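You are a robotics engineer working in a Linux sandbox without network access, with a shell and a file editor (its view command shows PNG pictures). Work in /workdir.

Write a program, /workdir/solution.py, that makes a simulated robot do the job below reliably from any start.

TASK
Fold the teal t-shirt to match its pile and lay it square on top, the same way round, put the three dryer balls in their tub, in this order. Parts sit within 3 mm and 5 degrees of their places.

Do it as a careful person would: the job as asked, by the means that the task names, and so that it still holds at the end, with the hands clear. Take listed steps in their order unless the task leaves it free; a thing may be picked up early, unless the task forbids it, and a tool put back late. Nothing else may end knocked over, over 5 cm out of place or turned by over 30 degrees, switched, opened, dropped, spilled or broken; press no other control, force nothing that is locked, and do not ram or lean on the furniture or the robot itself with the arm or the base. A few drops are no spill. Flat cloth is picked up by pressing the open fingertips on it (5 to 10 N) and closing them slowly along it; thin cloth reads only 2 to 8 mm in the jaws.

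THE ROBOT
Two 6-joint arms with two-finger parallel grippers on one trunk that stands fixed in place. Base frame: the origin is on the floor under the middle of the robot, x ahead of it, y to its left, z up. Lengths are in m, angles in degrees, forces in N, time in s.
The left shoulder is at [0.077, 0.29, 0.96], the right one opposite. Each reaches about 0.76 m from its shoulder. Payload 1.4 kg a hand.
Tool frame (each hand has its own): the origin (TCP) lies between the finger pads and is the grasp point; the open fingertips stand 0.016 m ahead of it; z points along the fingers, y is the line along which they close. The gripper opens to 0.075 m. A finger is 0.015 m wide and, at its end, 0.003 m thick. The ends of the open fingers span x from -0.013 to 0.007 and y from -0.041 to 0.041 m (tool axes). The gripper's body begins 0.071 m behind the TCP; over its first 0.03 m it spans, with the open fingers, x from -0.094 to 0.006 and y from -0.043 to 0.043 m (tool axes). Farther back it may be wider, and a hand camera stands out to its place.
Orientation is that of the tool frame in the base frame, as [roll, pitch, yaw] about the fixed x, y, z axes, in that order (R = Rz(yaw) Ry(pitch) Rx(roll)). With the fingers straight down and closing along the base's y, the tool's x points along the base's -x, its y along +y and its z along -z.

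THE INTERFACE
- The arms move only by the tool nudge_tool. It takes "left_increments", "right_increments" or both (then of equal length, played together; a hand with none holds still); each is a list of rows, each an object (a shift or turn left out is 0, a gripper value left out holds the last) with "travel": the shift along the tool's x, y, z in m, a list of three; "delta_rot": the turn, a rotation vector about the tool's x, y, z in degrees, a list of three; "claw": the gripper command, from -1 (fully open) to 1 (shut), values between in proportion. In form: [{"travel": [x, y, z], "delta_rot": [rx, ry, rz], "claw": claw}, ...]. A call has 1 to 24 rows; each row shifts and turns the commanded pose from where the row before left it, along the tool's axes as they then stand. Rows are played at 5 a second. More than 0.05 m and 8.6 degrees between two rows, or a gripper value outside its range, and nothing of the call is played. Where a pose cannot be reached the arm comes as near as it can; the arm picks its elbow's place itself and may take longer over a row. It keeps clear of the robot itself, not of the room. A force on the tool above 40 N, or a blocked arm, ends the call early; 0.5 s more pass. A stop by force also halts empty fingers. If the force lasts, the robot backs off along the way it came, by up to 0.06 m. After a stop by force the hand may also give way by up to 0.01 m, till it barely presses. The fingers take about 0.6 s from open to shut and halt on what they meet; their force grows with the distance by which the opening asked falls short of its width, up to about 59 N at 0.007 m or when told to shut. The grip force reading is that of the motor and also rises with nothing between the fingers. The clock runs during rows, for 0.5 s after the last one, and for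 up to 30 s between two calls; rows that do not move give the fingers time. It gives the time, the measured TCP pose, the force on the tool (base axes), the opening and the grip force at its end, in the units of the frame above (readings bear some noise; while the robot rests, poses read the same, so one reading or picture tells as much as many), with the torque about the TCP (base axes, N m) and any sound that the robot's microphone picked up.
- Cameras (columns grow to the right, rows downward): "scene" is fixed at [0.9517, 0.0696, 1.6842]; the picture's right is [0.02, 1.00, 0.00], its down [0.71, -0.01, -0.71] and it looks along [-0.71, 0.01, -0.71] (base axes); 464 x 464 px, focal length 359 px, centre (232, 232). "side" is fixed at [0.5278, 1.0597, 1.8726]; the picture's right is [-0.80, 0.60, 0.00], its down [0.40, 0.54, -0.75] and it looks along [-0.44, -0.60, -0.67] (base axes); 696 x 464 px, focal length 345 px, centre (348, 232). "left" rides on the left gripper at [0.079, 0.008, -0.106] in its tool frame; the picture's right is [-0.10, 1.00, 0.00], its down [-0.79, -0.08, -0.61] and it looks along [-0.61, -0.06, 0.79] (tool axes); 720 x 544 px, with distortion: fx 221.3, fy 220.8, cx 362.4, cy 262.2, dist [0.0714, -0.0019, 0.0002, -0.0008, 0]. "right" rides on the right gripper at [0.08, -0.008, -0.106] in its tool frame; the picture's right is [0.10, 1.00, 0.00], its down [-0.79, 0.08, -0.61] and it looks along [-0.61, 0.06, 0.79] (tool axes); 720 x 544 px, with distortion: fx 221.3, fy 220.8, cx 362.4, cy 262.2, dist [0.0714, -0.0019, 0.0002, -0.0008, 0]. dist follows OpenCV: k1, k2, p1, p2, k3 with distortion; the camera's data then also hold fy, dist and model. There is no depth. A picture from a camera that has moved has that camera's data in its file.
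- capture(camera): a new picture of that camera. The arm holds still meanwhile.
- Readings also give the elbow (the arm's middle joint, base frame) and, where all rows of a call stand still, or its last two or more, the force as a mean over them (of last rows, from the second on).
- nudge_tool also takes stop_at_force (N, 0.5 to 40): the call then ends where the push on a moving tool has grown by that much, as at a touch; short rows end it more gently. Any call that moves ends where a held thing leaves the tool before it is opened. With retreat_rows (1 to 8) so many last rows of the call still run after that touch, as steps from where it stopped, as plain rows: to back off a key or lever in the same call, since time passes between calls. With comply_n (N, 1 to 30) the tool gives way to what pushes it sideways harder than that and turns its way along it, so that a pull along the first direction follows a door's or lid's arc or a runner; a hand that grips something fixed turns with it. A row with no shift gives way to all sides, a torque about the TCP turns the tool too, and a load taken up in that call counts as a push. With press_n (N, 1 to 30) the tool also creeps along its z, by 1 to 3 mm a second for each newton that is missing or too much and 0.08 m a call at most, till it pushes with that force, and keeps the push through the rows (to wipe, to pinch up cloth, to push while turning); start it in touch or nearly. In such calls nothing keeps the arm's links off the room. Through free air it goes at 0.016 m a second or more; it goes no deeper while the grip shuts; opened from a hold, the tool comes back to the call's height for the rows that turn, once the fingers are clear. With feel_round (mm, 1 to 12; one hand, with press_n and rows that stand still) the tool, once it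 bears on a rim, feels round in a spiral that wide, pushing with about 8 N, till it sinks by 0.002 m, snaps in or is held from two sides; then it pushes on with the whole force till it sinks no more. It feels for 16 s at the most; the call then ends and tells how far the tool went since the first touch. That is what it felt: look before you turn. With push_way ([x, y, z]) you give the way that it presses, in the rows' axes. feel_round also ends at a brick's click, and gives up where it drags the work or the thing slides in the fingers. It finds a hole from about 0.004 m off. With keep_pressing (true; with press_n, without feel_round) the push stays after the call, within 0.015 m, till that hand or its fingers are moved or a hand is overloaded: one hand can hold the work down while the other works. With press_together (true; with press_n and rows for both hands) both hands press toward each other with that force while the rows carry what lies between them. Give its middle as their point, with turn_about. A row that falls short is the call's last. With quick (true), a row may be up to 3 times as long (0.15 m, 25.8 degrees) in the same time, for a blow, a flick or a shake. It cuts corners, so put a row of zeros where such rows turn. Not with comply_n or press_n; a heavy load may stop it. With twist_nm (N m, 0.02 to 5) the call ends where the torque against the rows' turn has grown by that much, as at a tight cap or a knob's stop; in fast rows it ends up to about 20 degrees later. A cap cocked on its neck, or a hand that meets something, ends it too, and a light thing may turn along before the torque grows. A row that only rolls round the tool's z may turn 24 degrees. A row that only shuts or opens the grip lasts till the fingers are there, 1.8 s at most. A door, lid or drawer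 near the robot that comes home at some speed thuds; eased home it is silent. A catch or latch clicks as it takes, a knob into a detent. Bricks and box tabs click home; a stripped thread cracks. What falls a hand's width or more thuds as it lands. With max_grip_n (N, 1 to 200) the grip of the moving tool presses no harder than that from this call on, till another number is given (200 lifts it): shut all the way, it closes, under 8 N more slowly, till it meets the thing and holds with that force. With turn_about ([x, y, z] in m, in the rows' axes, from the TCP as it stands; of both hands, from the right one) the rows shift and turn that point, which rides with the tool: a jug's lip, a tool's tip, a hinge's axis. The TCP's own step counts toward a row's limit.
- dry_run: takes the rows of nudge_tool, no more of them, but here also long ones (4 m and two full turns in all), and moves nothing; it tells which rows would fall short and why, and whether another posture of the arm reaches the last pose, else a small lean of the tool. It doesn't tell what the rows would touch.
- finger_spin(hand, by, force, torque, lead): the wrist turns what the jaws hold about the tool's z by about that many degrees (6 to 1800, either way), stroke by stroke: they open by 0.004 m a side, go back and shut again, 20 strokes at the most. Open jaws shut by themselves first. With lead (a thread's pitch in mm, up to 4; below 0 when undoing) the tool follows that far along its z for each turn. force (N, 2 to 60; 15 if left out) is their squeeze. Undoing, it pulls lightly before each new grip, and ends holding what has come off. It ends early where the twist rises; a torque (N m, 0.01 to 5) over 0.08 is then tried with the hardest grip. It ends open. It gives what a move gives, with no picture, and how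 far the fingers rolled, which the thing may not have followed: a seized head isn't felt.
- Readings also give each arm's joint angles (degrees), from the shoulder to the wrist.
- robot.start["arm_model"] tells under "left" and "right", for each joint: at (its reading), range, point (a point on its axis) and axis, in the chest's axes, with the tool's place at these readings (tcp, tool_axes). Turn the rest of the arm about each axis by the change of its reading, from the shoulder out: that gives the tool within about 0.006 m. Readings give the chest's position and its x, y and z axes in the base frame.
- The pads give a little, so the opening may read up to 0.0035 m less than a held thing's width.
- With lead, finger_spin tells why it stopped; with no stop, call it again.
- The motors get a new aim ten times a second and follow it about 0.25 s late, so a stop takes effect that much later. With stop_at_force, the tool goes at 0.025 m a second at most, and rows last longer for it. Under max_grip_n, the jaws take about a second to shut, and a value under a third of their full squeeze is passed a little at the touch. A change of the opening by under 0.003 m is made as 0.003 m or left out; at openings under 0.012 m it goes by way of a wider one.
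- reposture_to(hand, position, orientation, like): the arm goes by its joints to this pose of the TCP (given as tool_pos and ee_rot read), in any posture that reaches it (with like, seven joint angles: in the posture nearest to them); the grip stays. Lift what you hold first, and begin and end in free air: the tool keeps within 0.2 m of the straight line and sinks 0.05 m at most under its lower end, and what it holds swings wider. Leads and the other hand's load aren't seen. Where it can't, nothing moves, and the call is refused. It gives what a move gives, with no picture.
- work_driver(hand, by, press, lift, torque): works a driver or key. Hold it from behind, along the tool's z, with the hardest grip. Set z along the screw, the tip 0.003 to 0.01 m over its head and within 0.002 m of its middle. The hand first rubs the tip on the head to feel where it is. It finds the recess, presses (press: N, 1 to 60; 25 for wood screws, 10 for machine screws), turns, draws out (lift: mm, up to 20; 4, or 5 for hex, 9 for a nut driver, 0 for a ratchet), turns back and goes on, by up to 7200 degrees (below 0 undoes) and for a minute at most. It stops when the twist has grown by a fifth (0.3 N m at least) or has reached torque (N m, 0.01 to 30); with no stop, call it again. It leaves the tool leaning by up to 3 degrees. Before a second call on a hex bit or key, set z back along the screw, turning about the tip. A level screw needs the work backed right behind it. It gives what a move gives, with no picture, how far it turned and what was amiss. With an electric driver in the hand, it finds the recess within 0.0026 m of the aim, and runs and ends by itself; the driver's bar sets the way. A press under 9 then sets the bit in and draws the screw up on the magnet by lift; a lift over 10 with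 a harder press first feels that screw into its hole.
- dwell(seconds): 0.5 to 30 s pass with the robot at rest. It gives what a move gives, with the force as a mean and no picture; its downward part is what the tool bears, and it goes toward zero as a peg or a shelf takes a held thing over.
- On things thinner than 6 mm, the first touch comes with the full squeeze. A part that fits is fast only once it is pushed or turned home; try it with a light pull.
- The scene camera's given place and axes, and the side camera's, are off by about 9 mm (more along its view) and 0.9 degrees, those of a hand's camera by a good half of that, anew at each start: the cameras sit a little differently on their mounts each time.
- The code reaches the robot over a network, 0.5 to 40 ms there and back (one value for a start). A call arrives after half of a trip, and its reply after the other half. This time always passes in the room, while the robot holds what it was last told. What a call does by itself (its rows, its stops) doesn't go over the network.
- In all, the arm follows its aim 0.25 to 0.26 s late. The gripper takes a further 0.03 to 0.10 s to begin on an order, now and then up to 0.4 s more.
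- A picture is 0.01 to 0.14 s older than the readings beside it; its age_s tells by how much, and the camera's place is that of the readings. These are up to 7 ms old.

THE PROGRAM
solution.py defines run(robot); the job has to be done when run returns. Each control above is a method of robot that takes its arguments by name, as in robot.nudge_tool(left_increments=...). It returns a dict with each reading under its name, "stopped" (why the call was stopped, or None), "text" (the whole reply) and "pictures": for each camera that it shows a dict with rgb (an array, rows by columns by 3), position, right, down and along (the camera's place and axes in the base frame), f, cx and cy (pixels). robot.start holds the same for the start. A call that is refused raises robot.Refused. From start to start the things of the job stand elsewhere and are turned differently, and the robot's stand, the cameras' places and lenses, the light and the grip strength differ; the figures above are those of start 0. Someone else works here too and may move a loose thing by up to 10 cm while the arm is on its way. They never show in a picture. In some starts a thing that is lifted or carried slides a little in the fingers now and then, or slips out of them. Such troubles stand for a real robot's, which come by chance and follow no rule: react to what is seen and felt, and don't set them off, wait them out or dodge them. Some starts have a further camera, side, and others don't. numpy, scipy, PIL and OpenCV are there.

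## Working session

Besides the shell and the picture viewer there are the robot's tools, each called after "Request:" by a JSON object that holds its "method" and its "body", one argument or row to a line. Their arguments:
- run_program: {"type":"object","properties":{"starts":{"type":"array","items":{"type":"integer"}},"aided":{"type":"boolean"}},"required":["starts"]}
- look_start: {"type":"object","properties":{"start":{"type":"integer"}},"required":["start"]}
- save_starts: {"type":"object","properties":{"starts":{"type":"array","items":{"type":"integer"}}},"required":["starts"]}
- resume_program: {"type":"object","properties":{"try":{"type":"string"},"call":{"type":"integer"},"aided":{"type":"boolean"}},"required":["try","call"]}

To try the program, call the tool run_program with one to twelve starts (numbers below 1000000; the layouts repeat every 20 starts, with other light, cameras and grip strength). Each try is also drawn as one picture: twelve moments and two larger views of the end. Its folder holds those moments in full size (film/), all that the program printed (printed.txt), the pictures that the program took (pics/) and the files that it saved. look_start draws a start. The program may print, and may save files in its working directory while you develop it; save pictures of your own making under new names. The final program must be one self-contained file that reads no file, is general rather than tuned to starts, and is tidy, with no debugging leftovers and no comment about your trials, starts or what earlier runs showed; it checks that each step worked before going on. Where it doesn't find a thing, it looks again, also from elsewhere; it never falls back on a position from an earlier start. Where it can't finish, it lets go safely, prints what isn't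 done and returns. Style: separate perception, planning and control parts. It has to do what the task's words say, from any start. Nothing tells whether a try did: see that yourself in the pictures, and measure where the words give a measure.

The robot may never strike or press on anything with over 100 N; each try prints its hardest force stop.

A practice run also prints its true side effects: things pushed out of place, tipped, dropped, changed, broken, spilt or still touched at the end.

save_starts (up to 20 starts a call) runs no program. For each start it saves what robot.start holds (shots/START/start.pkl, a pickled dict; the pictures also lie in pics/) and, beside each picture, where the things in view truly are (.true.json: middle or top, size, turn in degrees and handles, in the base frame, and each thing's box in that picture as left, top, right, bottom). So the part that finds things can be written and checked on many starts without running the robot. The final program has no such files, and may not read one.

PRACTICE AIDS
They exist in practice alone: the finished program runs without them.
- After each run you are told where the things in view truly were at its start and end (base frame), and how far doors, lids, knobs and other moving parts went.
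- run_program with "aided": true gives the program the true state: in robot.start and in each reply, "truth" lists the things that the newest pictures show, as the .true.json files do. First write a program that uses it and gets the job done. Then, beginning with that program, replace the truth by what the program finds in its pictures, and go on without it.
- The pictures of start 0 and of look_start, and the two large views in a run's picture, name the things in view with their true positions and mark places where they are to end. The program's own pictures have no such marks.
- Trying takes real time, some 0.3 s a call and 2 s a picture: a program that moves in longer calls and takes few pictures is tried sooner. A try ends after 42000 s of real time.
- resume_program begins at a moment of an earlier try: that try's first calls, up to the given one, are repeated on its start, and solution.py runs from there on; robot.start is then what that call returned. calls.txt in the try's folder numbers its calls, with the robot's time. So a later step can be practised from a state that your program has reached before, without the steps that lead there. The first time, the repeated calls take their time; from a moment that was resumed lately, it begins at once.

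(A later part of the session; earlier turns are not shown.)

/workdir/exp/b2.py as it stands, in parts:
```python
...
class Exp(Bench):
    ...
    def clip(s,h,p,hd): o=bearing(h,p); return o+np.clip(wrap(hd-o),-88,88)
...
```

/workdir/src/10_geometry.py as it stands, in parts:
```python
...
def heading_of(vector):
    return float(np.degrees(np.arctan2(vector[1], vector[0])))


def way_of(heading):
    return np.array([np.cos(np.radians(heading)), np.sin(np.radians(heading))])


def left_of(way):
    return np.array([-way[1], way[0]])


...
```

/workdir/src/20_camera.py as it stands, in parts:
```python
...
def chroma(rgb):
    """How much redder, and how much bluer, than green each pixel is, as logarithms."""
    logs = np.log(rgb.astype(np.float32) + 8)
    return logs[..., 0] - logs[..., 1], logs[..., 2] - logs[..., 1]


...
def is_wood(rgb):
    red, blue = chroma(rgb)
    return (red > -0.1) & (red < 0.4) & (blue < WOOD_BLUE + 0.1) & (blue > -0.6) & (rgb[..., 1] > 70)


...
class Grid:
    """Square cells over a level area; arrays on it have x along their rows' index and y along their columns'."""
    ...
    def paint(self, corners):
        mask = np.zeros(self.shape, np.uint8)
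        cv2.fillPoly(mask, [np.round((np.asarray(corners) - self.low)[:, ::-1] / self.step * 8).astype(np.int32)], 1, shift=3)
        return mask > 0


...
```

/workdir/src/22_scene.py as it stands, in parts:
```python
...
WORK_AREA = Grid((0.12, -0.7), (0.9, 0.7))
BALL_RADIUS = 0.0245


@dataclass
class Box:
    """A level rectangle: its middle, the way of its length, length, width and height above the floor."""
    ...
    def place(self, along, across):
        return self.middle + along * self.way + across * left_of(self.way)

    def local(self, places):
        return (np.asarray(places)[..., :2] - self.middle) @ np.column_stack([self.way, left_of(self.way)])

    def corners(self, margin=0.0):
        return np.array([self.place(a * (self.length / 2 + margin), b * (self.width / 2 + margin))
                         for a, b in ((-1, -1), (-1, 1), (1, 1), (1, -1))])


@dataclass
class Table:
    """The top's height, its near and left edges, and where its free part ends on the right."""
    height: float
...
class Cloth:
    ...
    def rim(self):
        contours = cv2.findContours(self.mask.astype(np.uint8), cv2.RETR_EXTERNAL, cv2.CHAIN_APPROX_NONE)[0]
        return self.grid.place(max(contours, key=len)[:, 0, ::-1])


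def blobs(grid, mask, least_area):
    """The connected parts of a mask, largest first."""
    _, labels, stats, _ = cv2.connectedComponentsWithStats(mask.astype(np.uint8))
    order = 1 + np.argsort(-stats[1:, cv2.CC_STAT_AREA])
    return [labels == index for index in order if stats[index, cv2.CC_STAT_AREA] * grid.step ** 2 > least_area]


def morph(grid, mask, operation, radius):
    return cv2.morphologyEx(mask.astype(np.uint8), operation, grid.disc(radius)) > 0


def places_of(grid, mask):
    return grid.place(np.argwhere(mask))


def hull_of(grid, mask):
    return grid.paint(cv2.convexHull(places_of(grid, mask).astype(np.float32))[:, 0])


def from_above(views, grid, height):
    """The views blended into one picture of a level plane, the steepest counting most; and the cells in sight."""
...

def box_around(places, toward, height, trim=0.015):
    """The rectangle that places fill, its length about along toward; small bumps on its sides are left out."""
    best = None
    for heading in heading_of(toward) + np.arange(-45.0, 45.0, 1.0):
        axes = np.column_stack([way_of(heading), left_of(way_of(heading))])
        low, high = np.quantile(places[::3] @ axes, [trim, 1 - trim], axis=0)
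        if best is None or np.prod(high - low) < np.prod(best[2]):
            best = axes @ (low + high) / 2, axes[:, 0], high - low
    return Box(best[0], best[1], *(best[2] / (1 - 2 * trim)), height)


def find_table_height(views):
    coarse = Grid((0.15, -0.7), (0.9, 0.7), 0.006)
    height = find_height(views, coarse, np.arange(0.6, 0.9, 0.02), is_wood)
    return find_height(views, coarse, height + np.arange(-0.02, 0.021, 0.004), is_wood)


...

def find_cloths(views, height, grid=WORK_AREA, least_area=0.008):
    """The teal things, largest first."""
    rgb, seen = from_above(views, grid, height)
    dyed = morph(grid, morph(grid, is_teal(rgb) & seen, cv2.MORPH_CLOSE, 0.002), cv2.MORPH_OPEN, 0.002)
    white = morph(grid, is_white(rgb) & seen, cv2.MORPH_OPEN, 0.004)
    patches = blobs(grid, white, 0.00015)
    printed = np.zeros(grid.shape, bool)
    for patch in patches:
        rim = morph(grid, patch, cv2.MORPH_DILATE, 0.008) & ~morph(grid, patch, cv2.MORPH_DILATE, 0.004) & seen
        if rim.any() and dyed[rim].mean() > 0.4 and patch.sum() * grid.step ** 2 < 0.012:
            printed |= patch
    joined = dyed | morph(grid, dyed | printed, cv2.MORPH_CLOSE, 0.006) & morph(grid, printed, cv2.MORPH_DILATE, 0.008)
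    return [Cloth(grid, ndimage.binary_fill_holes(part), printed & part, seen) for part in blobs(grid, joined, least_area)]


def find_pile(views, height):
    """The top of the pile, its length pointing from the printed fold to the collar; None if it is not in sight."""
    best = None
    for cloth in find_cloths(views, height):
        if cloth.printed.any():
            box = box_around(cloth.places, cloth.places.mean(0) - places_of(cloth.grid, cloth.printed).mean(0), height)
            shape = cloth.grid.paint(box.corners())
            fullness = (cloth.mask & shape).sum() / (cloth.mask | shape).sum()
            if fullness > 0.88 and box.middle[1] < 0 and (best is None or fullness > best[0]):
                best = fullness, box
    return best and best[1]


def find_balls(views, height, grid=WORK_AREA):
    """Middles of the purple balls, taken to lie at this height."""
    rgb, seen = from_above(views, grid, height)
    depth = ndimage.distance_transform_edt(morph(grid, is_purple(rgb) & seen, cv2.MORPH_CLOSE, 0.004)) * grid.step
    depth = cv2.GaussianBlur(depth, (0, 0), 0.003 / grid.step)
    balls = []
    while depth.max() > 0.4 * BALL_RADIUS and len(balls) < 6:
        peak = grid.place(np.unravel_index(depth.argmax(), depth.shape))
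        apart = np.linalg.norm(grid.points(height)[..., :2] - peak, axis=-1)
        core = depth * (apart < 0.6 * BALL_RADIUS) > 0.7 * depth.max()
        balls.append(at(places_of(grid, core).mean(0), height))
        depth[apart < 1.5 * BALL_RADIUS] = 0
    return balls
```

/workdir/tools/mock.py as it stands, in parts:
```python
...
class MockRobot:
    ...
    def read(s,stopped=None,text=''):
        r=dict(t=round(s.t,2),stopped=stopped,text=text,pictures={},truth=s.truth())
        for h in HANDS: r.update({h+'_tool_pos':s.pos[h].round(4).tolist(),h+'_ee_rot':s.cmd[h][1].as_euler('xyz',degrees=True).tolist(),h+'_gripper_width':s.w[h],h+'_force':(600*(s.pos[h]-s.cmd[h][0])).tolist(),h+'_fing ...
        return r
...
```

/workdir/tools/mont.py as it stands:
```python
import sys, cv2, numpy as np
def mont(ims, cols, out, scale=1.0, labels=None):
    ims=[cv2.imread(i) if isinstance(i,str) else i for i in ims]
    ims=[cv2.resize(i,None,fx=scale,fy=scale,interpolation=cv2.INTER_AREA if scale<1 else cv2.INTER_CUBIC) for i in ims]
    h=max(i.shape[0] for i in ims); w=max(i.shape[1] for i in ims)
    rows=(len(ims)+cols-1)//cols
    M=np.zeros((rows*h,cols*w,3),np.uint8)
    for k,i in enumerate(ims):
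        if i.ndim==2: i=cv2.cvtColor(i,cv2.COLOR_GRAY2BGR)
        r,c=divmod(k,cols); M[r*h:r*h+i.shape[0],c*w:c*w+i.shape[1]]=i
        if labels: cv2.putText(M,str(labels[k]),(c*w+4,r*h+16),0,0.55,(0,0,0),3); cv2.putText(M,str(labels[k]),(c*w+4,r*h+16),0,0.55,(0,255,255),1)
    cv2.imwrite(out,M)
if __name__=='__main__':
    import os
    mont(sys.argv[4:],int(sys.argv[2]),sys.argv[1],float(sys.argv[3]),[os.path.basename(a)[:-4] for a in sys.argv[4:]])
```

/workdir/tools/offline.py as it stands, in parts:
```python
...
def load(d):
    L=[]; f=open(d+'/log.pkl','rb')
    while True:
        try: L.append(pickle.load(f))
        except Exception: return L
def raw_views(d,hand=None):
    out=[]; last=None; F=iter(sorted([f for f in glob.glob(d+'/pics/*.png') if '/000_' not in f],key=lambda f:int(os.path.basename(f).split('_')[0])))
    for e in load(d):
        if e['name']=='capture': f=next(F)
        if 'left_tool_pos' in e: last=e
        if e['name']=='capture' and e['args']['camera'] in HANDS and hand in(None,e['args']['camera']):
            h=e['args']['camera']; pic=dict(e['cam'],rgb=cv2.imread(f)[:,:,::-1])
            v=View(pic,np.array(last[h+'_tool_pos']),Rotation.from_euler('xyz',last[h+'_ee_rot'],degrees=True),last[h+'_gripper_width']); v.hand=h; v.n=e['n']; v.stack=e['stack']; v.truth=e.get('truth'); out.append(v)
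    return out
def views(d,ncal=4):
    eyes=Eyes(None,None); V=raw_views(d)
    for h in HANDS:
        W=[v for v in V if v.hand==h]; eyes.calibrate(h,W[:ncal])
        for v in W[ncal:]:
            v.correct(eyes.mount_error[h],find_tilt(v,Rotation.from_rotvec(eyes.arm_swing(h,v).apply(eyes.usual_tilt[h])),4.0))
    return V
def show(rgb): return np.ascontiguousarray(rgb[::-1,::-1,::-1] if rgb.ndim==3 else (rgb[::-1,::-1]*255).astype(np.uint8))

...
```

View /workdir/view/t1.png

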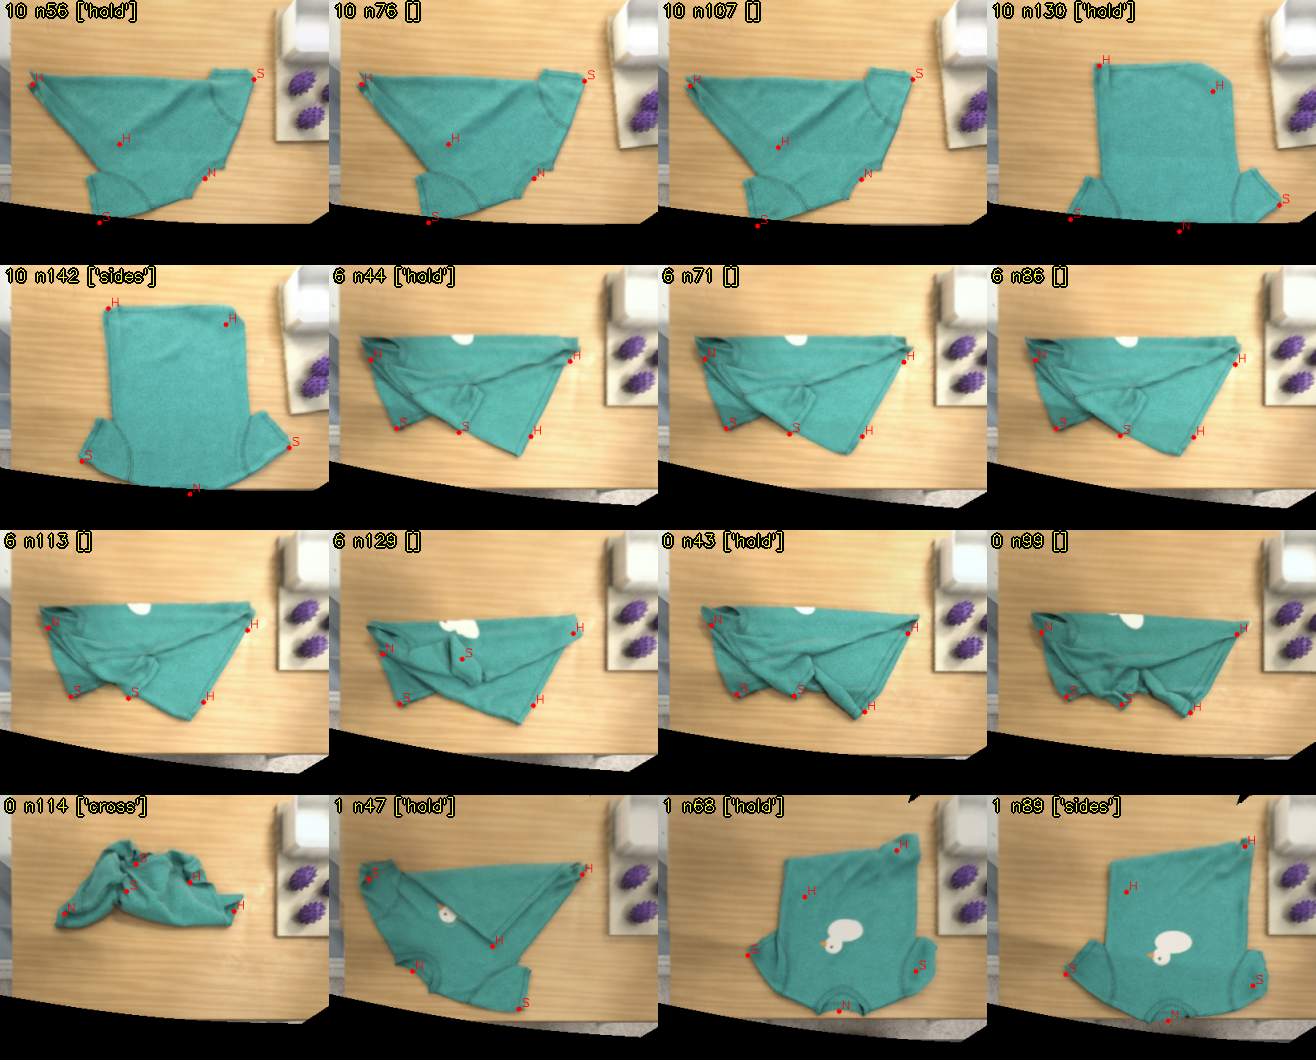

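View /workdir/start0/pics/000_scene.png

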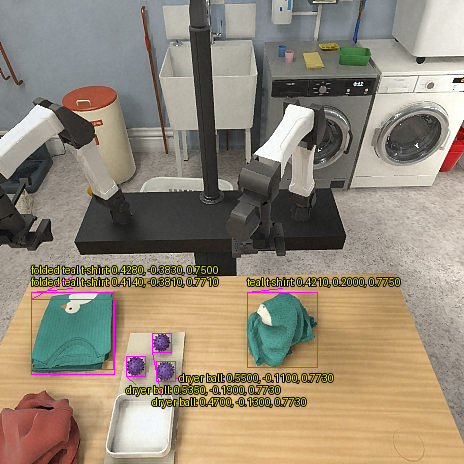

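```bash
cd /workdir; cat > /tmp/q.py <<'E'
exec(open('/workdir/tools/offline.py').read())
def T(e):
    t=[x for x in e.get('truth') or [] if x['name']=='teal t-shirt']
    return np.array(t[0]['own_corners']+[t[0]['neck']]) if t else None
for d,lo,hi in (('runs/008_start10',132,153),):
    for e in load(d)[lo:hi]:
        P=T(e); print(e['n'],e['name'][:5],e['stack'][-4:-1],e.get('t'),None if P is None else (P[:,:2]*1000).round().astype(int).tolist(), np.round(e.get('right_tool_pos',0),3))
for d in sorted(glob.glob('runs/00[67]*')):
    L=[e for e in load(d) if e['name']=='dry_run']
    if L:
        print(d,len(L)); seen=set()
        for e in L:
            k=''.join(c for c in e['text'] if c.isalpha())
            if k not in seen: seen.add(k); print({a:b for a,b in e.items() if a not in('args','stack','truth')})
E
python /tmp/q.py | cut -c1-700; grep -h "far\b" runs/008*/notes.txt | cut -c1-250
```

```text
132 captu ['look', 'look_at_shirt', 'look'] None [[615, 340], [552, 55], [268, -110], [232, 413], [201, 140]] 0
133 nudge ['pinch', 'pinch', 'move'] 125.1 [[615, 340], [552, 55], [268, -110], [232, 413], [201, 140]] [0.578 0.021 0.825]
134 captu ['look_closer', 'look_closer', 'look'] None [[615, 340], [552, 55], [268, -110], [232, 413], [201, 140]] 0
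135 captu ['look_closer', 'look_closer', 'look'] None [[615, 340], [552, 55], [268, -110], [232, 413], [201, 140]] 0
136 nudge ['pinch', 'pinch', 'move'] 127.2 [[621, 339], [561, 63], [271, -109], [232, 413], [198, 140]] [0.592 0.032 0.762]
137 nudge ['pinch', 'pinch', 'grip'] 128.1 [[625, 336], [572, 55], [284, -104], [246, 411], [201, 141]] [0.594 0.036 0.762]
138 nudge ['hold', 'carry', 'move'] 129.8 [[665, 330], [630, 54], [324, -102], [290, 415], [209, 146]] [0.636 0.031 0.787]
139 nudge ['hold', 'let_go', 'grip'] 131.6 [[673, 351], [632, 57], [324, -102], [290, 415], [209, 146]] [0.635 0.033 0.788]
140 nudge ['hold', 'let_go', 'move'] 133.3 [[673, 351], [632, 57], [324, -102], [290, 415], [209, 146]] [0.639 0.031 0.902]
141 nudge ['look_at_shirt', 'go_to_lookouts', 'move'] 135.1 [[673, 351], [632, 57], [324, -102], [290, 415], [209, 146]] [ 0.256 -0.366  1.07 ]
142 captu ['look', 'look_at_shirt', 'look'] None [[673, 351], [632, 57], [324, -102], [290, 415], [209, 146]] 0
143 nudge ['look_at_shirt', 'go_to_lookouts', 'move'] 136.3 [[673, 351], [632, 57], [324, -102], [290, 415], [209, 146]] [ 0.256 -0.366  1.069]
144 captu ['look', 'look_at_shirt', 'look'] None [[673, 351], [632, 57], [324, -102], [290, 415], [209, 146]] 0
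145 nudge ['pinch', 'pinch', 'move'] 139.0 [[673, 351], [632, 57], [324, -102], [290, 415], [209, 146]] [ 0.331 -0.101  0.823]
146 captu ['look_closer', 'look_closer', 'look'] None [[673, 351], [632, 57], [324, -102], [290, 415], [209, 146]] 0
147 nudge ['pinch', 'pinch', 'move'] 140.8 [[673, 351], [632, 57], [323, -103], [290, 415], [209, 146]] [ 0.332 -0.102  0.758]
148 nudge ['pinch', 'pinch', 'grip'] 142.0 [[670, 348], [632, 57], [327, -94], [290, 415], [212, 142]] [ 0.335 -0.094  0.758]
149 nudge ['fold_over', 'carry', 'move'] 145.5 [[670, 348], [625, 49], [312, 192], [290, 415], [212, 143]] [0.317 0.192 0.775]
150 nudge ['fold_over', 'let_go', 'grip'] 147.3 [[670, 348], [625, 49], [326, 187], [290, 415], [212, 143]] [0.319 0.19  0.775]
151 nudge ['fold_over', 'let_go', 'move'] 148.4 [[670, 348], [625, 49], [326, 196], [290, 415], [212, 143]] [0.316 0.192 0.885]
152 nudge ['look_at_shirt', 'go_to_lookouts', 'move'] 149.1 [[670, 348], [625, 49], [326, 196], [290, 415], [212, 143]] [0.317 0.191 0.886]
runs/006_start0 162
{'stopped': None, 'text': 'every row is in reach', 'every row is in reach': '', 'name': 'dry_run', 'real': 0.34902453422546387, 'n': 14}
{'stopped': None, 'text': "right hand would fall short: row 7 (row 7: the arm would meet the robot's body; short by 0.009 m and 0.0 degrees; no clear posture reaches the last pose from here; it does with the tool turned by [-11.0, 11.0, 0.0] degrees about the base axes)", 'right hand would fall short': "row 7 (row 7: the arm would meet the robot's body; short by 0.009 m and 0.0 degrees; no clear posture reaches the last pose from here; it does with the tool turned by [-11.0, 11.0, 0.0] degrees about the base axes)", 'name': 'dry_run', 'real': 0.4355587959289551, 'n': 19}
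{'stopped': None, 'text': "right hand would fall short: row 7 (row 7: the arm would meet the robot's body; short by 0.052 m and 0.0 degrees; no clear posture reaches the last pose from here)", 'right hand would fall short': "row 7 (row 7: the arm would meet the robot's body; short by 0.052 m and 0.0 degrees; no clear posture reaches the last pose from here)", 'name': 'dry_run', 'real': 0.4025230407714844, 'n': 21}
{'stopped': None, 'text': 'right hand would fall short: row 5, 6 (row 5: the arm would meet the other arm; short by 0.085 m and 17.0 degrees; another posture of the arm reaches the last pose)', 'right hand would fall short': 'row 5, 6 (row 5: the arm would meet the other arm; short by 0.085 m and 17.0 degrees; another posture of the arm reaches the last pose)', 'name': 'dry_run', 'real': 0.5022022724151611, 'n': 38}
{'stopped': None, 'text': 'right hand would fall short: row 5, 6, 7 (row 5: the arm would meet the other arm; short by 0.085 m and 17.0 degrees; no clear posture reaches the last pose from here)', 'right hand would fall short': 'row 5, 6, 7 (row 5: the arm would meet the other arm; short by 0.085 m and 17.0 degrees; no clear posture reaches the last pose from here)', 'name': 'dry_run', 'real': 0.5413241386413574, 'n': 40}
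{'stopped': None, 'text': 'right hand would fall short: row 5, 8 (row 5: the arm would meet the other arm; short by 0.027 m and 5.0 degrees; no clear posture reaches the last pose from here; it does with the tool turned by [20.0, 17.0, 15.0] degrees about the base axes)', 'right hand would fall short': 'row 5, 8 (row 5: the arm would meet the other arm; short by 0.027 m and 5.0 degrees; no clear posture reaches the last pose from here; it does with the tool turned by [20.0, 17.0, 15.0] degrees about the base axes)', 'name': 'dry_run', 'real': 0.5255937576293945, 'n': 43}
runs/006_start1 54
{'stopped': None, 'text': 'every row is in reach', 'every row is in reach': '', 'name': 'dry_run', 'real': 0.3481864929199219, 'n': 14}
{'stopped': None, 'text': 'left hand would fall short: row 6 (row 6: the arm would meet the other arm; short by 0.019 m and 0.0 degrees; another posture of the arm reaches the last pose)\nright hand would fall short: row 6 (row 6: the arm would meet the other arm; short by 0.012 m and 0.0 degrees; another posture of the arm reaches the last pose)', 'left hand would fall short': 'row 6 (row 6: the arm would meet the other arm; short by 0.019 m and 0.0 degrees; another posture of the arm reaches the last pose)', 'right hand would fall short': 'row 6 (row 6: the arm would meet the other arm; short by 0.012 m and 0.0 degrees; another posture of the arm reaches the last pose)', 'name': 'dry_run',
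{'stopped': None, 'text': "left hand would fall short: row 9 (row 9: the arm would meet the robot's body; short by 0.012 m and 2.0 degrees; no clear posture reaches the last pose from here; it does with the tool turned by [-10.0, 8.0, -8.0] degrees about the base axes)", 'left hand would fall short': "row 9 (row 9: the arm would meet the robot's body; short by 0.012 m and 2.0 degrees; no clear posture reaches the last pose from here; it does with the tool turned by [-10.0, 8.0, -8.0] degrees about the base axes)", 'name': 'dry_run', 'real': 0.38201165199279785, 'n': 47}
{'stopped': None, 'text': "left hand would fall short: row 9 (row 9: the arm would meet the robot's body; short by 0.036 m and 5.0 degrees; no clear posture reaches the last pose from here)", 'left hand would fall short': "row 9 (row 9: the arm would meet the robot's body; short by 0.036 m and 5.0 degrees; no clear posture reaches the last pose from here)", 'name': 'dry_run', 'real': 0.5197193622589111, 'n': 51}
runs/006_start9 54
{'stopped': None, 'text': 'every row is in reach', 'every row is in reach': '', 'name': 'dry_run', 'real': 0.4117562770843506, 'n': 14}
{'stopped': None, 'text': 'left hand would fall short: row 6 (row 6: the arm would meet the other arm; short by 0.019 m and 0.0 degrees; another posture of the arm reaches the last pose)\nright hand would fall short: row 6 (row 6: the arm would meet the other arm; short by 0.012 m and 0.0 degrees; another posture of the arm reaches the last pose)', 'left hand would fall short': 'row 6 (row 6: the arm would meet the other arm; short by 0.019 m and 0.0 degrees; another posture of the arm reaches the last pose)', 'right hand would fall short': 'row 6 (row 6: the arm would meet the other arm; short by 0.012 m and 0.0 degrees; another posture of the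 arm reaches the last pose)', 'name': 'dry_run',
{'stopped': None, 'text': "left hand would fall short: row 9 (row 9: the arm would meet the robot's body; short by 0.012 m and 2.0 degrees; no clear posture reaches the last pose from here; it does with the tool turned by [-10.0, 8.0, -8.0] degrees about the base axes)", 'left hand would fall short': "row 9 (row 9: the arm would meet the robot's body; short by 0.012 m and 2.0 degrees; no clear posture reaches the last pose from here; it does with the tool turned by [-10.0, 8.0, -8.0] degrees about the base axes)", 'name': 'dry_run', 'real': 0.5231971740722656, 'n': 47}
{'stopped': None, 'text': "left hand would fall short: row 9 (row 9: the arm would meet the robot's body; short by 0.036 m and 5.0 degrees; no clear posture reaches the last pose from here)", 'left hand would fall short': "row 9 (row 9: the arm would meet the robot's body; short by 0.036 m and 5.0 degrees; no clear posture reaches the last pose from here)", 'name': 'dry_run', 'real': 0.48161911964416504, 'n': 51}
126 t=117 far {'left': array([ 0.50561416, -0.32776947,  0.94795443]), 'right': array([ 0.51729945, -0.43344565,  0.94795443])} depth 0.15085442607534572
131 t=128 far {'left': array([ 0.53690951, -0.20912335,  0.95455979]), 'right': array([ 0.52821199, -0.53900871,  0.95455979])} depth 0.15665979381443304
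144 t=135 far {'left': array([ 0.58086456, -0.25719513,  1.0378    ]), 'right': array([ 0.5378888, -0.5166258,  1.0378   ])} depth 0.24
144 t=132 far {'left': array([ 0.48813893, -0.20257006,  0.96121889]), 'right': array([ 0.50740868, -0.52434961,  0.96121889])} depth 0.16441889183265496
166 t=158 far {'left': array([ 0.50554086, -0.31694011,  1.0139269 ]), 'right': array([ 0.50850461, -0.45380214,  1.0139269 ])} depth 0.21912689689383588
137 t=137 far {'left': array([ 0.53742412, -0.29646903,  1.01232206]), 'right': array([ 0.55539575, -0.4360148 ,  1.01232206])} depth 0.21592205537914727
141 t=135 far {'left': array([ 0.55641068, -0.20017261,  0.98243916]), 'right': array([ 0.53805655, -0.52342113,  0.98243916])} depth 0.18603916200029785
139 t=137 far {'left': array([ 0.48493906, -0.33230824,  0.95625052]), 'right': array([ 0.48239106, -0.44690976,  0.95625052])} depth 0.16045052161547685
120 t=122 far {'left': array([ 0.48943086, -0.30839101,  0.97333514]), 'right': array([ 0.50039951, -0.44265823,  0.97333514])} depth 0.17683514039845138
```

```bash
cd /workdir; grep " R " runs/006_start0/notes.txt | cut -d' ' -f4- | head -22; python - <<'E'
exec(open('/workdir/tools/offline.py').read())
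for d in sorted(glob.glob('runs/008*')):
    L=load(d)
    for e in L:
        if e.get('text') and ('body' in e['text'] or 'other arm' in e['text']):
            i=e['text'].find('meet'); print(d[5:],e['n'],e['stack'][-4:-1],e['left_tool_pos'],e['right_tool_pos'],e['right_ee_rot'],e['text'][max(0,i-120):i+60].replace('\n','|')[:170])
E
```

```text
0.77 -0.1 ok ok IK ok ok IK ok body IK ok body IK
0.77 0.02 ok ok IK ok ok IK ok body IK ok body IK
0.77 0.15 ok ok IK ok ok IK ok body IK ok body IK
0.77 0.3 short short IK short short IK short short IK short short IK
0.85 -0.1 ok ok IK ok ok IK ok ok IK ok body IK
0.85 0.02 ok ok IK ok ok IK ok ok IK ok body IK
0.85 0.15 ok ok IK ok ok IK ok ok IK ok body IK
0.85 0.3 short short IK short short IK short short IK short short IK
1.0 -0.1 ok ok IK ok ok IK ok ok IK ok ok IK
1.0 0.02 ok ok IK ok ok IK ok ok IK ok ok IK
1.0 0.15 ok ok IK ok ok IK ok ok IK ok short IK
1.0 0.3 ok ok IK ok short IK ok short IK short short IK
1.2 -0.1 ok ok IK ok ok IK ok ok IK ok ok IK
1.2 0.02 ok ok IK ok ok IK ok ok IK ok ok IK
1.2 0.15 ok ok IK ok ok IK ok ok IK ok ok IK
1.2 0.3 short short IK short short IK short short IK short short IK
1.3 -0.1 ok ok IK ok ok IK ok ok IK ok ok IK
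1.3 0.02 ok ok IK ok ok IK ok ok IK ok ok IK
1.3 0.15 ok ok IK ok ok IK ok ok IK ok ok IK
1.3 0.3 short short IK short short IK short short IK short short IK
None None
008_start10 62 ['pinch', 'pinch', 'move'] [0.2341, 0.3789, 0.7582] [0.5936, -0.0057, 0.7602] [179.7, 34.4, -157.8] ft_elbow: [0.146, 0.3451, 1.2132]|left hand out of reach, approached as far as the arm can: row 6 (row 6: the arm would meet the robot's body; short by 0.007 m and 0.0 de
008_start10 74 ['pinch', 'pinch', 'move'] [0.2322, 0.3739, 0.758] [0.5928, -0.0094, 0.7592] [179.6, 34.8, -157.9] ft_elbow: [0.1429, 0.346, 1.2129]|left hand out of reach, approached as far as the arm can: row 6 (row 6: the arm would meet the robot's body; short by 0.007 m and 0.0 de
008_start10 152 ['look_at_shirt', 'go_to_lookouts', 'move'] [0.4187, 0.2209, 1.0667] [0.3167, 0.1911, 0.8858] [162.9, 8.9, 178.9] ft_elbow: [0.1459, 0.2799, 1.215]|left hand out of reach, approached as far as the arm can: row 1 (row 1: the arm would meet the other arm; short by 0.022 m and 0.0 degre
008_start10 153 ['look_at_shirt', 'go_to_lookouts', 'move'] [0.4178, 0.221, 1.0661] [0.3152, 0.1911, 0.8861] [162.9, 8.8, 179.2] ft_elbow: [0.145, 0.2799, 1.2151]|left hand out of reach, approached as far as the arm can: row 1 (row 1: the arm would meet the other arm; short by 0.022 m and 0.0 degre
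008_start11 69 ['pinch', 'pinch', 'move'] [0.4896, 0.0247, 0.9517] [0.2663, -0.134, 0.9624] [177.8, 6.9, 168.6] eft_elbow: [0.2091, 0.191, 1.167]|left hand out of reach, approached as far as the arm can: row 4 (row 4: the arm would meet the other arm; short by 0.035 m and 2.0 degre
008_start11 78 ['pinch', 'pinch', 'move'] [0.5223, -0.0328, 0.9232] [0.2673, -0.0434, 0.9033] [-178.2, 2.8, 163.7] t_elbow: [0.2349, 0.1499, 1.1191]|left hand out of reach, approached as far as the arm can: row 4 (row 4: the arm would meet the other arm; short by 0.038 m and 3.0 degre
008_start11 102 ['pinch', 'pinch', 'move'] [0.2199, 0.1903, 0.7572] [0.2194, 0.0795, 0.7704] [179.9, 21.7, -92.3] t: 98.5|left_tool_pos: [0.2199, 0.1903, 0.7572]|left_ee_rot
008_start2 50 ['pinch', 'pinch', 'move'] [0.5813, 0.556, 0.7792] [0.2494, 0.1626, 0.7962] [-179.9, 8.6, -52.5] _elbow: [0.1491, -0.062, 1.0821]|right hand out of reach, approached as far as the arm can: row 2 (row 2: the arm would meet the robot's body; short by 0.018 m and 0.0 de
008_start2 62 ['pinch', 'pinch', 'move'] [0.5846, 0.5601, 0.7985] [0.2404, 0.1614, 0.8024] [180.0, 9.3, -52.4] elbow: [0.1438, -0.0652, 1.0909]|right hand out of reach, approached as far as the arm can: row 1 (row 1: the arm would meet the robot's body; short by 0.005 m and 0.0 de
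008_start2 130 ['pinch', 'pinch', 'move'] [0.2918, 0.3599, 0.7584] [0.2458, 0.217, 0.774] [-178.3, 15.7, -91.9] t: 117.0|left_tool_pos: [0.2918, 0.3599, 0.7584]|left_ee_ro
008_start3 51 ['pinch', 'pinch', 'move'] [0.5921, 0.5345, 0.8068] [0.2416, 0.1484, 0.8062] [-179.8, 5.6, -52.7] elbow: [0.1411, -0.0679, 1.0971]|right hand out of reach, approached as far as the arm can: row 1 (row 1: the arm would meet the robot's body; short by 0.004 m and 0.0 de
008_start3 63 ['pinch', 'pinch', 'move'] [0.5896, 0.5373, 0.7992] [0.2388, 0.1538, 0.808] [-180.0, 6.2, -52.2] t_elbow: [0.141, -0.066, 1.0931]|right hand out of reach, approached as far as the arm can: row 1 (row 1: the arm would meet the robot's body; short by 0.01 m and 0.0 deg
008_start5 49 ['pinch', 'pinch', 'move'] [0.587, 0.538, 0.8058] [0.2336, 0.1618, 0.8097] [-179.6, 9.0, -52.7] _elbow: [0.1388, -0.0669, 1.096]|right hand out of reach, approached as far as the arm can: row 1 (row 1: the arm would meet the robot's body; short by 0.005 m and 0.0 de
008_start5 61 ['pinch', 'pinch', 'move'] [0.5833, 0.5353, 0.7995] [0.2325, 0.1596, 0.8083] [180.0, 9.0, -52.2] elbow: [0.1389, -0.0679, 1.0971]|right hand out of reach, approached as far as the arm can: row 1 (row 1: the arm would meet the robot's body; short by 0.01 m and 0.0 deg
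008_start7 72 ['pinch', 'pinch', 'move'] [0.515, -0.073, 0.8309] [0.2115, -0.0646, 0.8392] [-179.8, 23.9, -45.2] t_elbow: [0.0971, -0.253, 1.221]|right hand out of reach, approached as far as the arm can: row 9 (row 9: the arm would meet the robot's body; short by 0.009 m and 0.0 de
008_start7 81 ['pinch', 'pinch', 'move'] [0.4899, -0.0068, 0.9339] [0.219, -0.1233, 0.9392] [-178.4, 9.9, -97.3] t: 81.2|left_tool_pos: [0.4899, -0.0068, 0.9339]|left_ee_ro
008_start7 90 ['pinch', 'pinch', 'move'] [0.5227, -0.0735, 0.8387] [0.2118, -0.067, 0.8455] [179.8, 20.4, -53.0] t_elbow: [0.09, -0.2589, 1.2221]|right hand out of reach, approached as far as the arm can: row 9 (row 9: the arm would meet the robot's body; short by 0.019 m and 0.0 de
008_start7 99 ['pinch', 'pinch', 'move'] [0.5092, -0.0602, 0.9111] [0.2092, -0.0663, 0.9103] [-179.8, 6.1, -77.9] ft_elbow: [0.231, 0.1339, 1.1089]|left hand out of reach, approached as far as the arm can: row 6 (row 6: the arm would meet the other arm; short by 0.017 m and 2.0 degre
008_start7 108 ['pinch', 'pinch', 'move'] [0.5236, 0.2161, 0.9388] [0.2253, 0.174, 0.9393] [177.1, 35.4, -121.9] eft_elbow: [0.272, 0.253, 1.1349]|left hand out of reach, approached as far as the arm can: row 5 (row 5: the arm would meet the other arm; short by 0.007 m and 3.0 degre
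008_start7 117 ['pinch', 'pinch', 'move'] [0.5292, 0.2147, 0.9353] [0.2265, 0.1784, 0.9302] [177.5, 34.8, -120.2] ht_elbow: [0.11, -0.153, 1.1869]|right hand out of reach, approached as far as the arm can: row 5 (row 5: the arm would meet the other arm; short by 0.013 m and 1.0 degre
008_start7 126 ['pinch', 'pinch', 'move'] [0.4958, -0.0244, 0.928] [0.2179, -0.1038, 0.9348] [-178.0, 9.1, -91.4] t: 123.3|left_tool_pos: [0.4958, -0.0244, 0.928]|left_ee_ro
008_start7 135 ['pinch', 'pinch', 'move'] [0.5227, -0.075, 0.8396] [0.2099, -0.0583, 0.8517] [179.9, 20.9, -52.7] t_elbow: [0.0898, -0.258, 1.222]|right hand out of reach, approached as far as the arm can: row 9 (row 9: the arm would meet the robot's body; short by 0.022 m and 0.0 de
008_start8 69 ['pinch', 'pinch', 'move'] [0.5183, -0.0595, 0.9127] [0.2166, -0.0676, 0.9108] [-179.1, 3.2, -78.7] ft_elbow: [0.2288, 0.138, 1.1141]|left hand out of reach, approached as far as the arm can: row 6 (row 6: the arm would meet the other arm; short by 0.016 m and 2.0 degre
008_start8 78 ['pinch', 'pinch', 'move'] [0.5146, -0.0608, 0.9176] [0.2166, -0.0731, 0.9178] [-179.3, 3.9, -81.8] eft_elbow: [0.229, 0.135, 1.1121]|left hand out of reach, approached as far as the arm can: row 6 (row 6: the arm would meet the other arm; short by 0.026 m and 3.0 degre
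008_start9 66 ['pinch', 'pinch', 'move'] [0.5417, -0.0181, 0.9278] [0.299, -0.0744, 0.9318] [179.5, 8.3, 166.8] ft_elbow: [0.2339, 0.1691, 1.134]|left hand out of reach, approached as far as the arm can: row 4 (row 4: the arm would meet the other arm; short by 0.045 m and 4.0 degre
008_start9 75 ['pinch', 'pinch', 'move'] [0.5313, -0.0092, 0.9348] [0.2998, -0.0726, 0.9329] [179.7, 8.1, 166.7] eft_elbow: [0.228, 0.174, 1.1431]|left hand out of reach, approached as far as the arm can: row 4 (row 4: the arm would meet the other arm; short by 0.068 m and 5.0 degre
```

```bash
cd /workdir; python - <<'E'
exec(open('/workdir/tools/offline.py').read())
ims=[];L=[]
g=Grid((0.40,-0.32),(0.88,0.02),0.002)
for d in sorted(glob.glob('runs/008*')):
    V=[v for v in views(d,2) if v.hand=='right'][:2]
    rgb,seen=from_above(V,g,0.789); red,blue=chroma(cv2.GaussianBlur(rgb,(0,0),1.5))
    ims.append(show(rgb)); L.append(d[9:])
    b=np.clip((blue+0.25)*850,0,255).astype(np.uint8); ims.append(show(np.dstack([b]*3))); L.append('')
mont(ims,8,'view/a.png',1.0,L)
E
```

```text
(no output)
```

View /workdir/view/a.png

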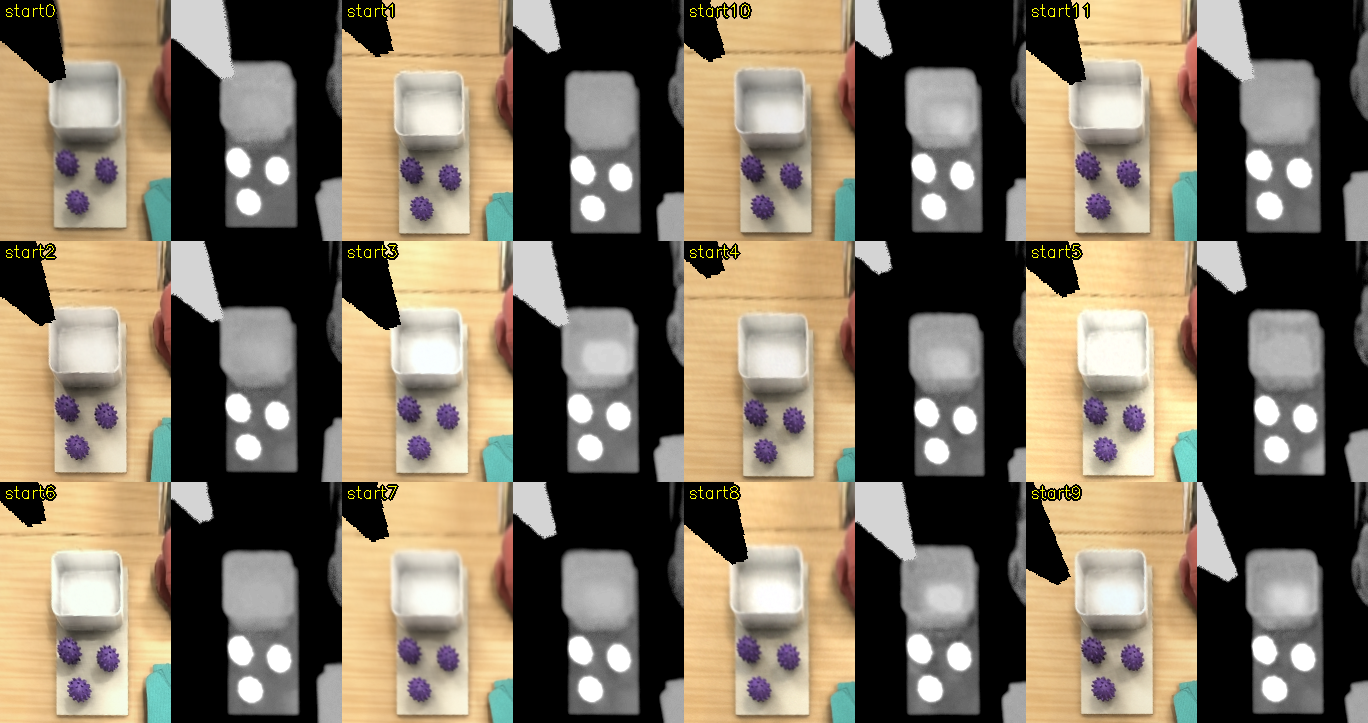

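```bash
cd /workdir; cp -r src src_ctx4
python - <<'E'
import re
p='/workdir/src/22_scene.py'; t=open(p).read()
t=t.replace('''BALL_RADIUS = 0.0245
''','''BALL_RADIUS = 0.0245
BALL_HEIGHT, RIM_HEIGHT = 0.033, 0.049  # of the balls' middles and of the tub's rim, over the table
''')
t=t.replace('''    def corners(self, margin=0.0):
        return np.array([self.place(a * (self.length / 2 + margin), b * (self.width / 2 + margin))
                         for a, b in ((-1, -1), (-1, 1), (1, 1), (1, -1))])
''','''    def corners(self, margin=0.0):
        return np.array([self.place(a * (self.length / 2 + margin), b * (self.width / 2 + margin))
                         for a, b in ((-1, -1), (-1, 1), (1, 1), (1, -1))])

    def outside(self, places):
        """How far outside the rectangle places are; below 0 inside."""
        return (np.abs(self.local(places)) - (self.length / 2, self.width / 2)).max(-1)
''')
t=t.replace('''        return self.grid.place(max(contours, key=len)[:, 0, ::-1])
''','''        return self.grid.place(max(contours, key=len)[:, 0, ::-1])

    @property
    def shows_print(self):
        return self.printed.sum() * self.grid.step ** 2 > 0.0002

    def match(self, box):
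        """The share of their joint area that both the cloth and the rectangle cover."""
        shape = self.grid.paint(box.corners())
        return (self.mask & shape).sum() / (self.mask | shape).sum()
''')
a=t.index('def box_around'); b=t.index('def find_table_height')
t=t[:a]+'''def box_along(places, way, height, trim=0.015):
    """The rectangle that places fill, its length along way; small bumps on its sides are left out."""
    axes = np.column_stack([way, left_of(way)])
    low, high = np.quantile(places @ axes, [trim, 1 - trim], axis=0)
    return Box(axes @ (low + high) / 2, np.asarray(way, float), *((high - low) / (1 - 2 * trim)), height)


def box_around(places, toward, height):
    """The smallest such rectangle whose length lies about along toward."""
    boxes = [box_along(places[::3], way_of(heading_of(toward) + turn), height) for turn in np.arange(-45.0, 45.0)]
    return min(boxes, key=lambda box: box.length * box.width)


'''+t[b:]
t=t.replace('''def find_cloths(views, height, grid=WORK_AREA, least_area=0.008):
    """The teal things, largest first."""
    rgb, seen = from_above(views, grid, height)
''','''def find_cloths(views, height, grid=WORK_AREA, least_area=0.008, within=True):
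    """The teal things, largest first, as far as they lie within the given cells."""
    rgb, seen = from_above(views, grid, height)
    seen = seen & within
''')
a=t.index('def find_pile'); b=t.index('def find_balls')
t=t[:a]+'''def find_pile(views, height):
    """The top of the pile, its length pointing from the printed fold to the collar; None if it is not in sight."""
    for cloth in find_cloths(views, height):
        if cloth.shows_print:
            box = box_around(cloth.places, cloth.places.mean(0) - places_of(cloth.grid, cloth.printed).mean(0), height)
            if cloth.match(box) > 0.88 and box.middle[1] < 0:
                return box
    return None


def find_tub(views, height):
    """The rim of the square white tub; None if it is not in sight. Its near side blends with the wall below it."""
    grid = WORK_AREA
    rgb, seen = from_above(views, grid, height)
    rgb = cv2.GaussianBlur(rgb, (0, 0), 1.5)
    wood = blobs(grid, morph(grid, is_wood(rgb) & seen, cv2.MORPH_OPEN, 0.006), 0.02)
    if not wood:
        return None
    red, blue = chroma(rgb)
    white = seen & hull_of(grid, np.any(wood, axis=0)) & (red > -0.12) & (red < 0.3) & (blue > -0.095) & (rgb[..., 1] > 30)
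    solid = morph(grid, ndimage.binary_fill_holes(white), cv2.MORPH_OPEN, 0.036)
    for part in blobs(grid, solid, 0.008):
        places = places_of(grid, morph(grid, part, cv2.MORPH_DILATE, 0.008) & white)
        rim = box_along(places[places[:, 0] > places[:, 0].max() - 0.09], np.array([1.0, 0.0]), height)
        if 0.1 < rim.width < 0.18:
            return Box(rim.place((rim.length - rim.width) / 2, 0), rim.way, rim.width, rim.width, height)
    return None


'''+t[b:]
open(p,'w').write(t)
E
python - <<'E'
exec(open('/workdir/tools/offline.py').read())
for d in sorted(glob.glob('runs/008*')):
    V=[v for v in views(d,2) if v.hand=='right'][:2]
    b=find_tub(V,0.789); print(d,b and (b.middle,round(b.width,3)))
for d in sorted(glob.glob('runs/00[67]*')):
    V=[v for v in views(d,4) if v.hand=='right']
    for v in V:
        if v.tcp[2]>0.93:
            b=find_tub([v],0.789); print(d,v.n,v.tcp,b and (b.middle,round(b.width,3)),np.round(find_balls([v],0.773),3)[:,:2].tolist())
E
```

```text
runs/008_start0 (array([ 0.681, -0.152]), np.float64(0.14))
runs/008_start1 (array([ 0.666, -0.155]), np.float64(0.134))
runs/008_start10 (array([ 0.67 , -0.153]), np.float64(0.138))
runs/008_start11 (array([ 0.682, -0.141]), np.float64(0.142))
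runs/008_start2 (array([ 0.675, -0.15 ]), np.float64(0.136))
runs/008_start3 (array([ 0.67 , -0.151]), np.float64(0.142))
runs/008_start4 (array([ 0.664, -0.159]), np.float64(0.134))
runs/008_start5 (array([ 0.67 , -0.155]), np.float64(0.138))
runs/008_start6 (array([ 0.668, -0.155]), np.float64(0.138))
runs/008_start7 (array([ 0.67 , -0.151]), np.float64(0.138))
runs/008_start8 (array([ 0.676, -0.147]), np.float64(0.142))
runs/008_start9 (array([ 0.671, -0.15 ]), np.float64(0.14))
runs/006_start0 3 [ 0.308 -0.329  0.992] None [[0.468, -0.131]]
runs/006_start0 6 [ 0.422 -0.25   1.073] (array([ 0.675, -0.148]), np.float64(0.14)) [[0.476, -0.124], [0.559, -0.102], [0.543, -0.185]]
runs/006_start0 9 [ 0.548 -0.205  0.945] (array([ 0.693, -0.153]), np.float64(0.122)) [[0.562, -0.1], [0.546, -0.184], [0.479, -0.121]]
runs/006_start0 12 [ 0.281 -0.405  1.061] (array([0.807, 0.277]), np.float64(0.118)) [[0.47, -0.134], [0.537, -0.193], [0.553, -0.112]]
runs/006_start1 3 [ 0.311 -0.33   0.992] None [[0.471, -0.127]]
runs/006_start1 6 [ 0.418 -0.253  1.069] (array([ 0.666, -0.155]), np.float64(0.134)) [[0.472, -0.133], [0.551, -0.112], [0.536, -0.192]]
runs/006_start1 9 [ 0.548 -0.203  0.948] (array([ 0.667, -0.154]), np.float64(0.132)) [[0.552, -0.112], [0.537, -0.193]]
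runs/006_start1 12 [ 0.278 -0.396  1.061] (array([0.796, 0.287]), np.float64(0.134)) [[0.538, -0.186], [0.552, -0.107], [0.473, -0.126]]Traceback (most recent call last):
  File "<stdin>", line 9, in <module>
IndexError: too many indices for array: array is 1-dimensional, but 2 were indexed
```

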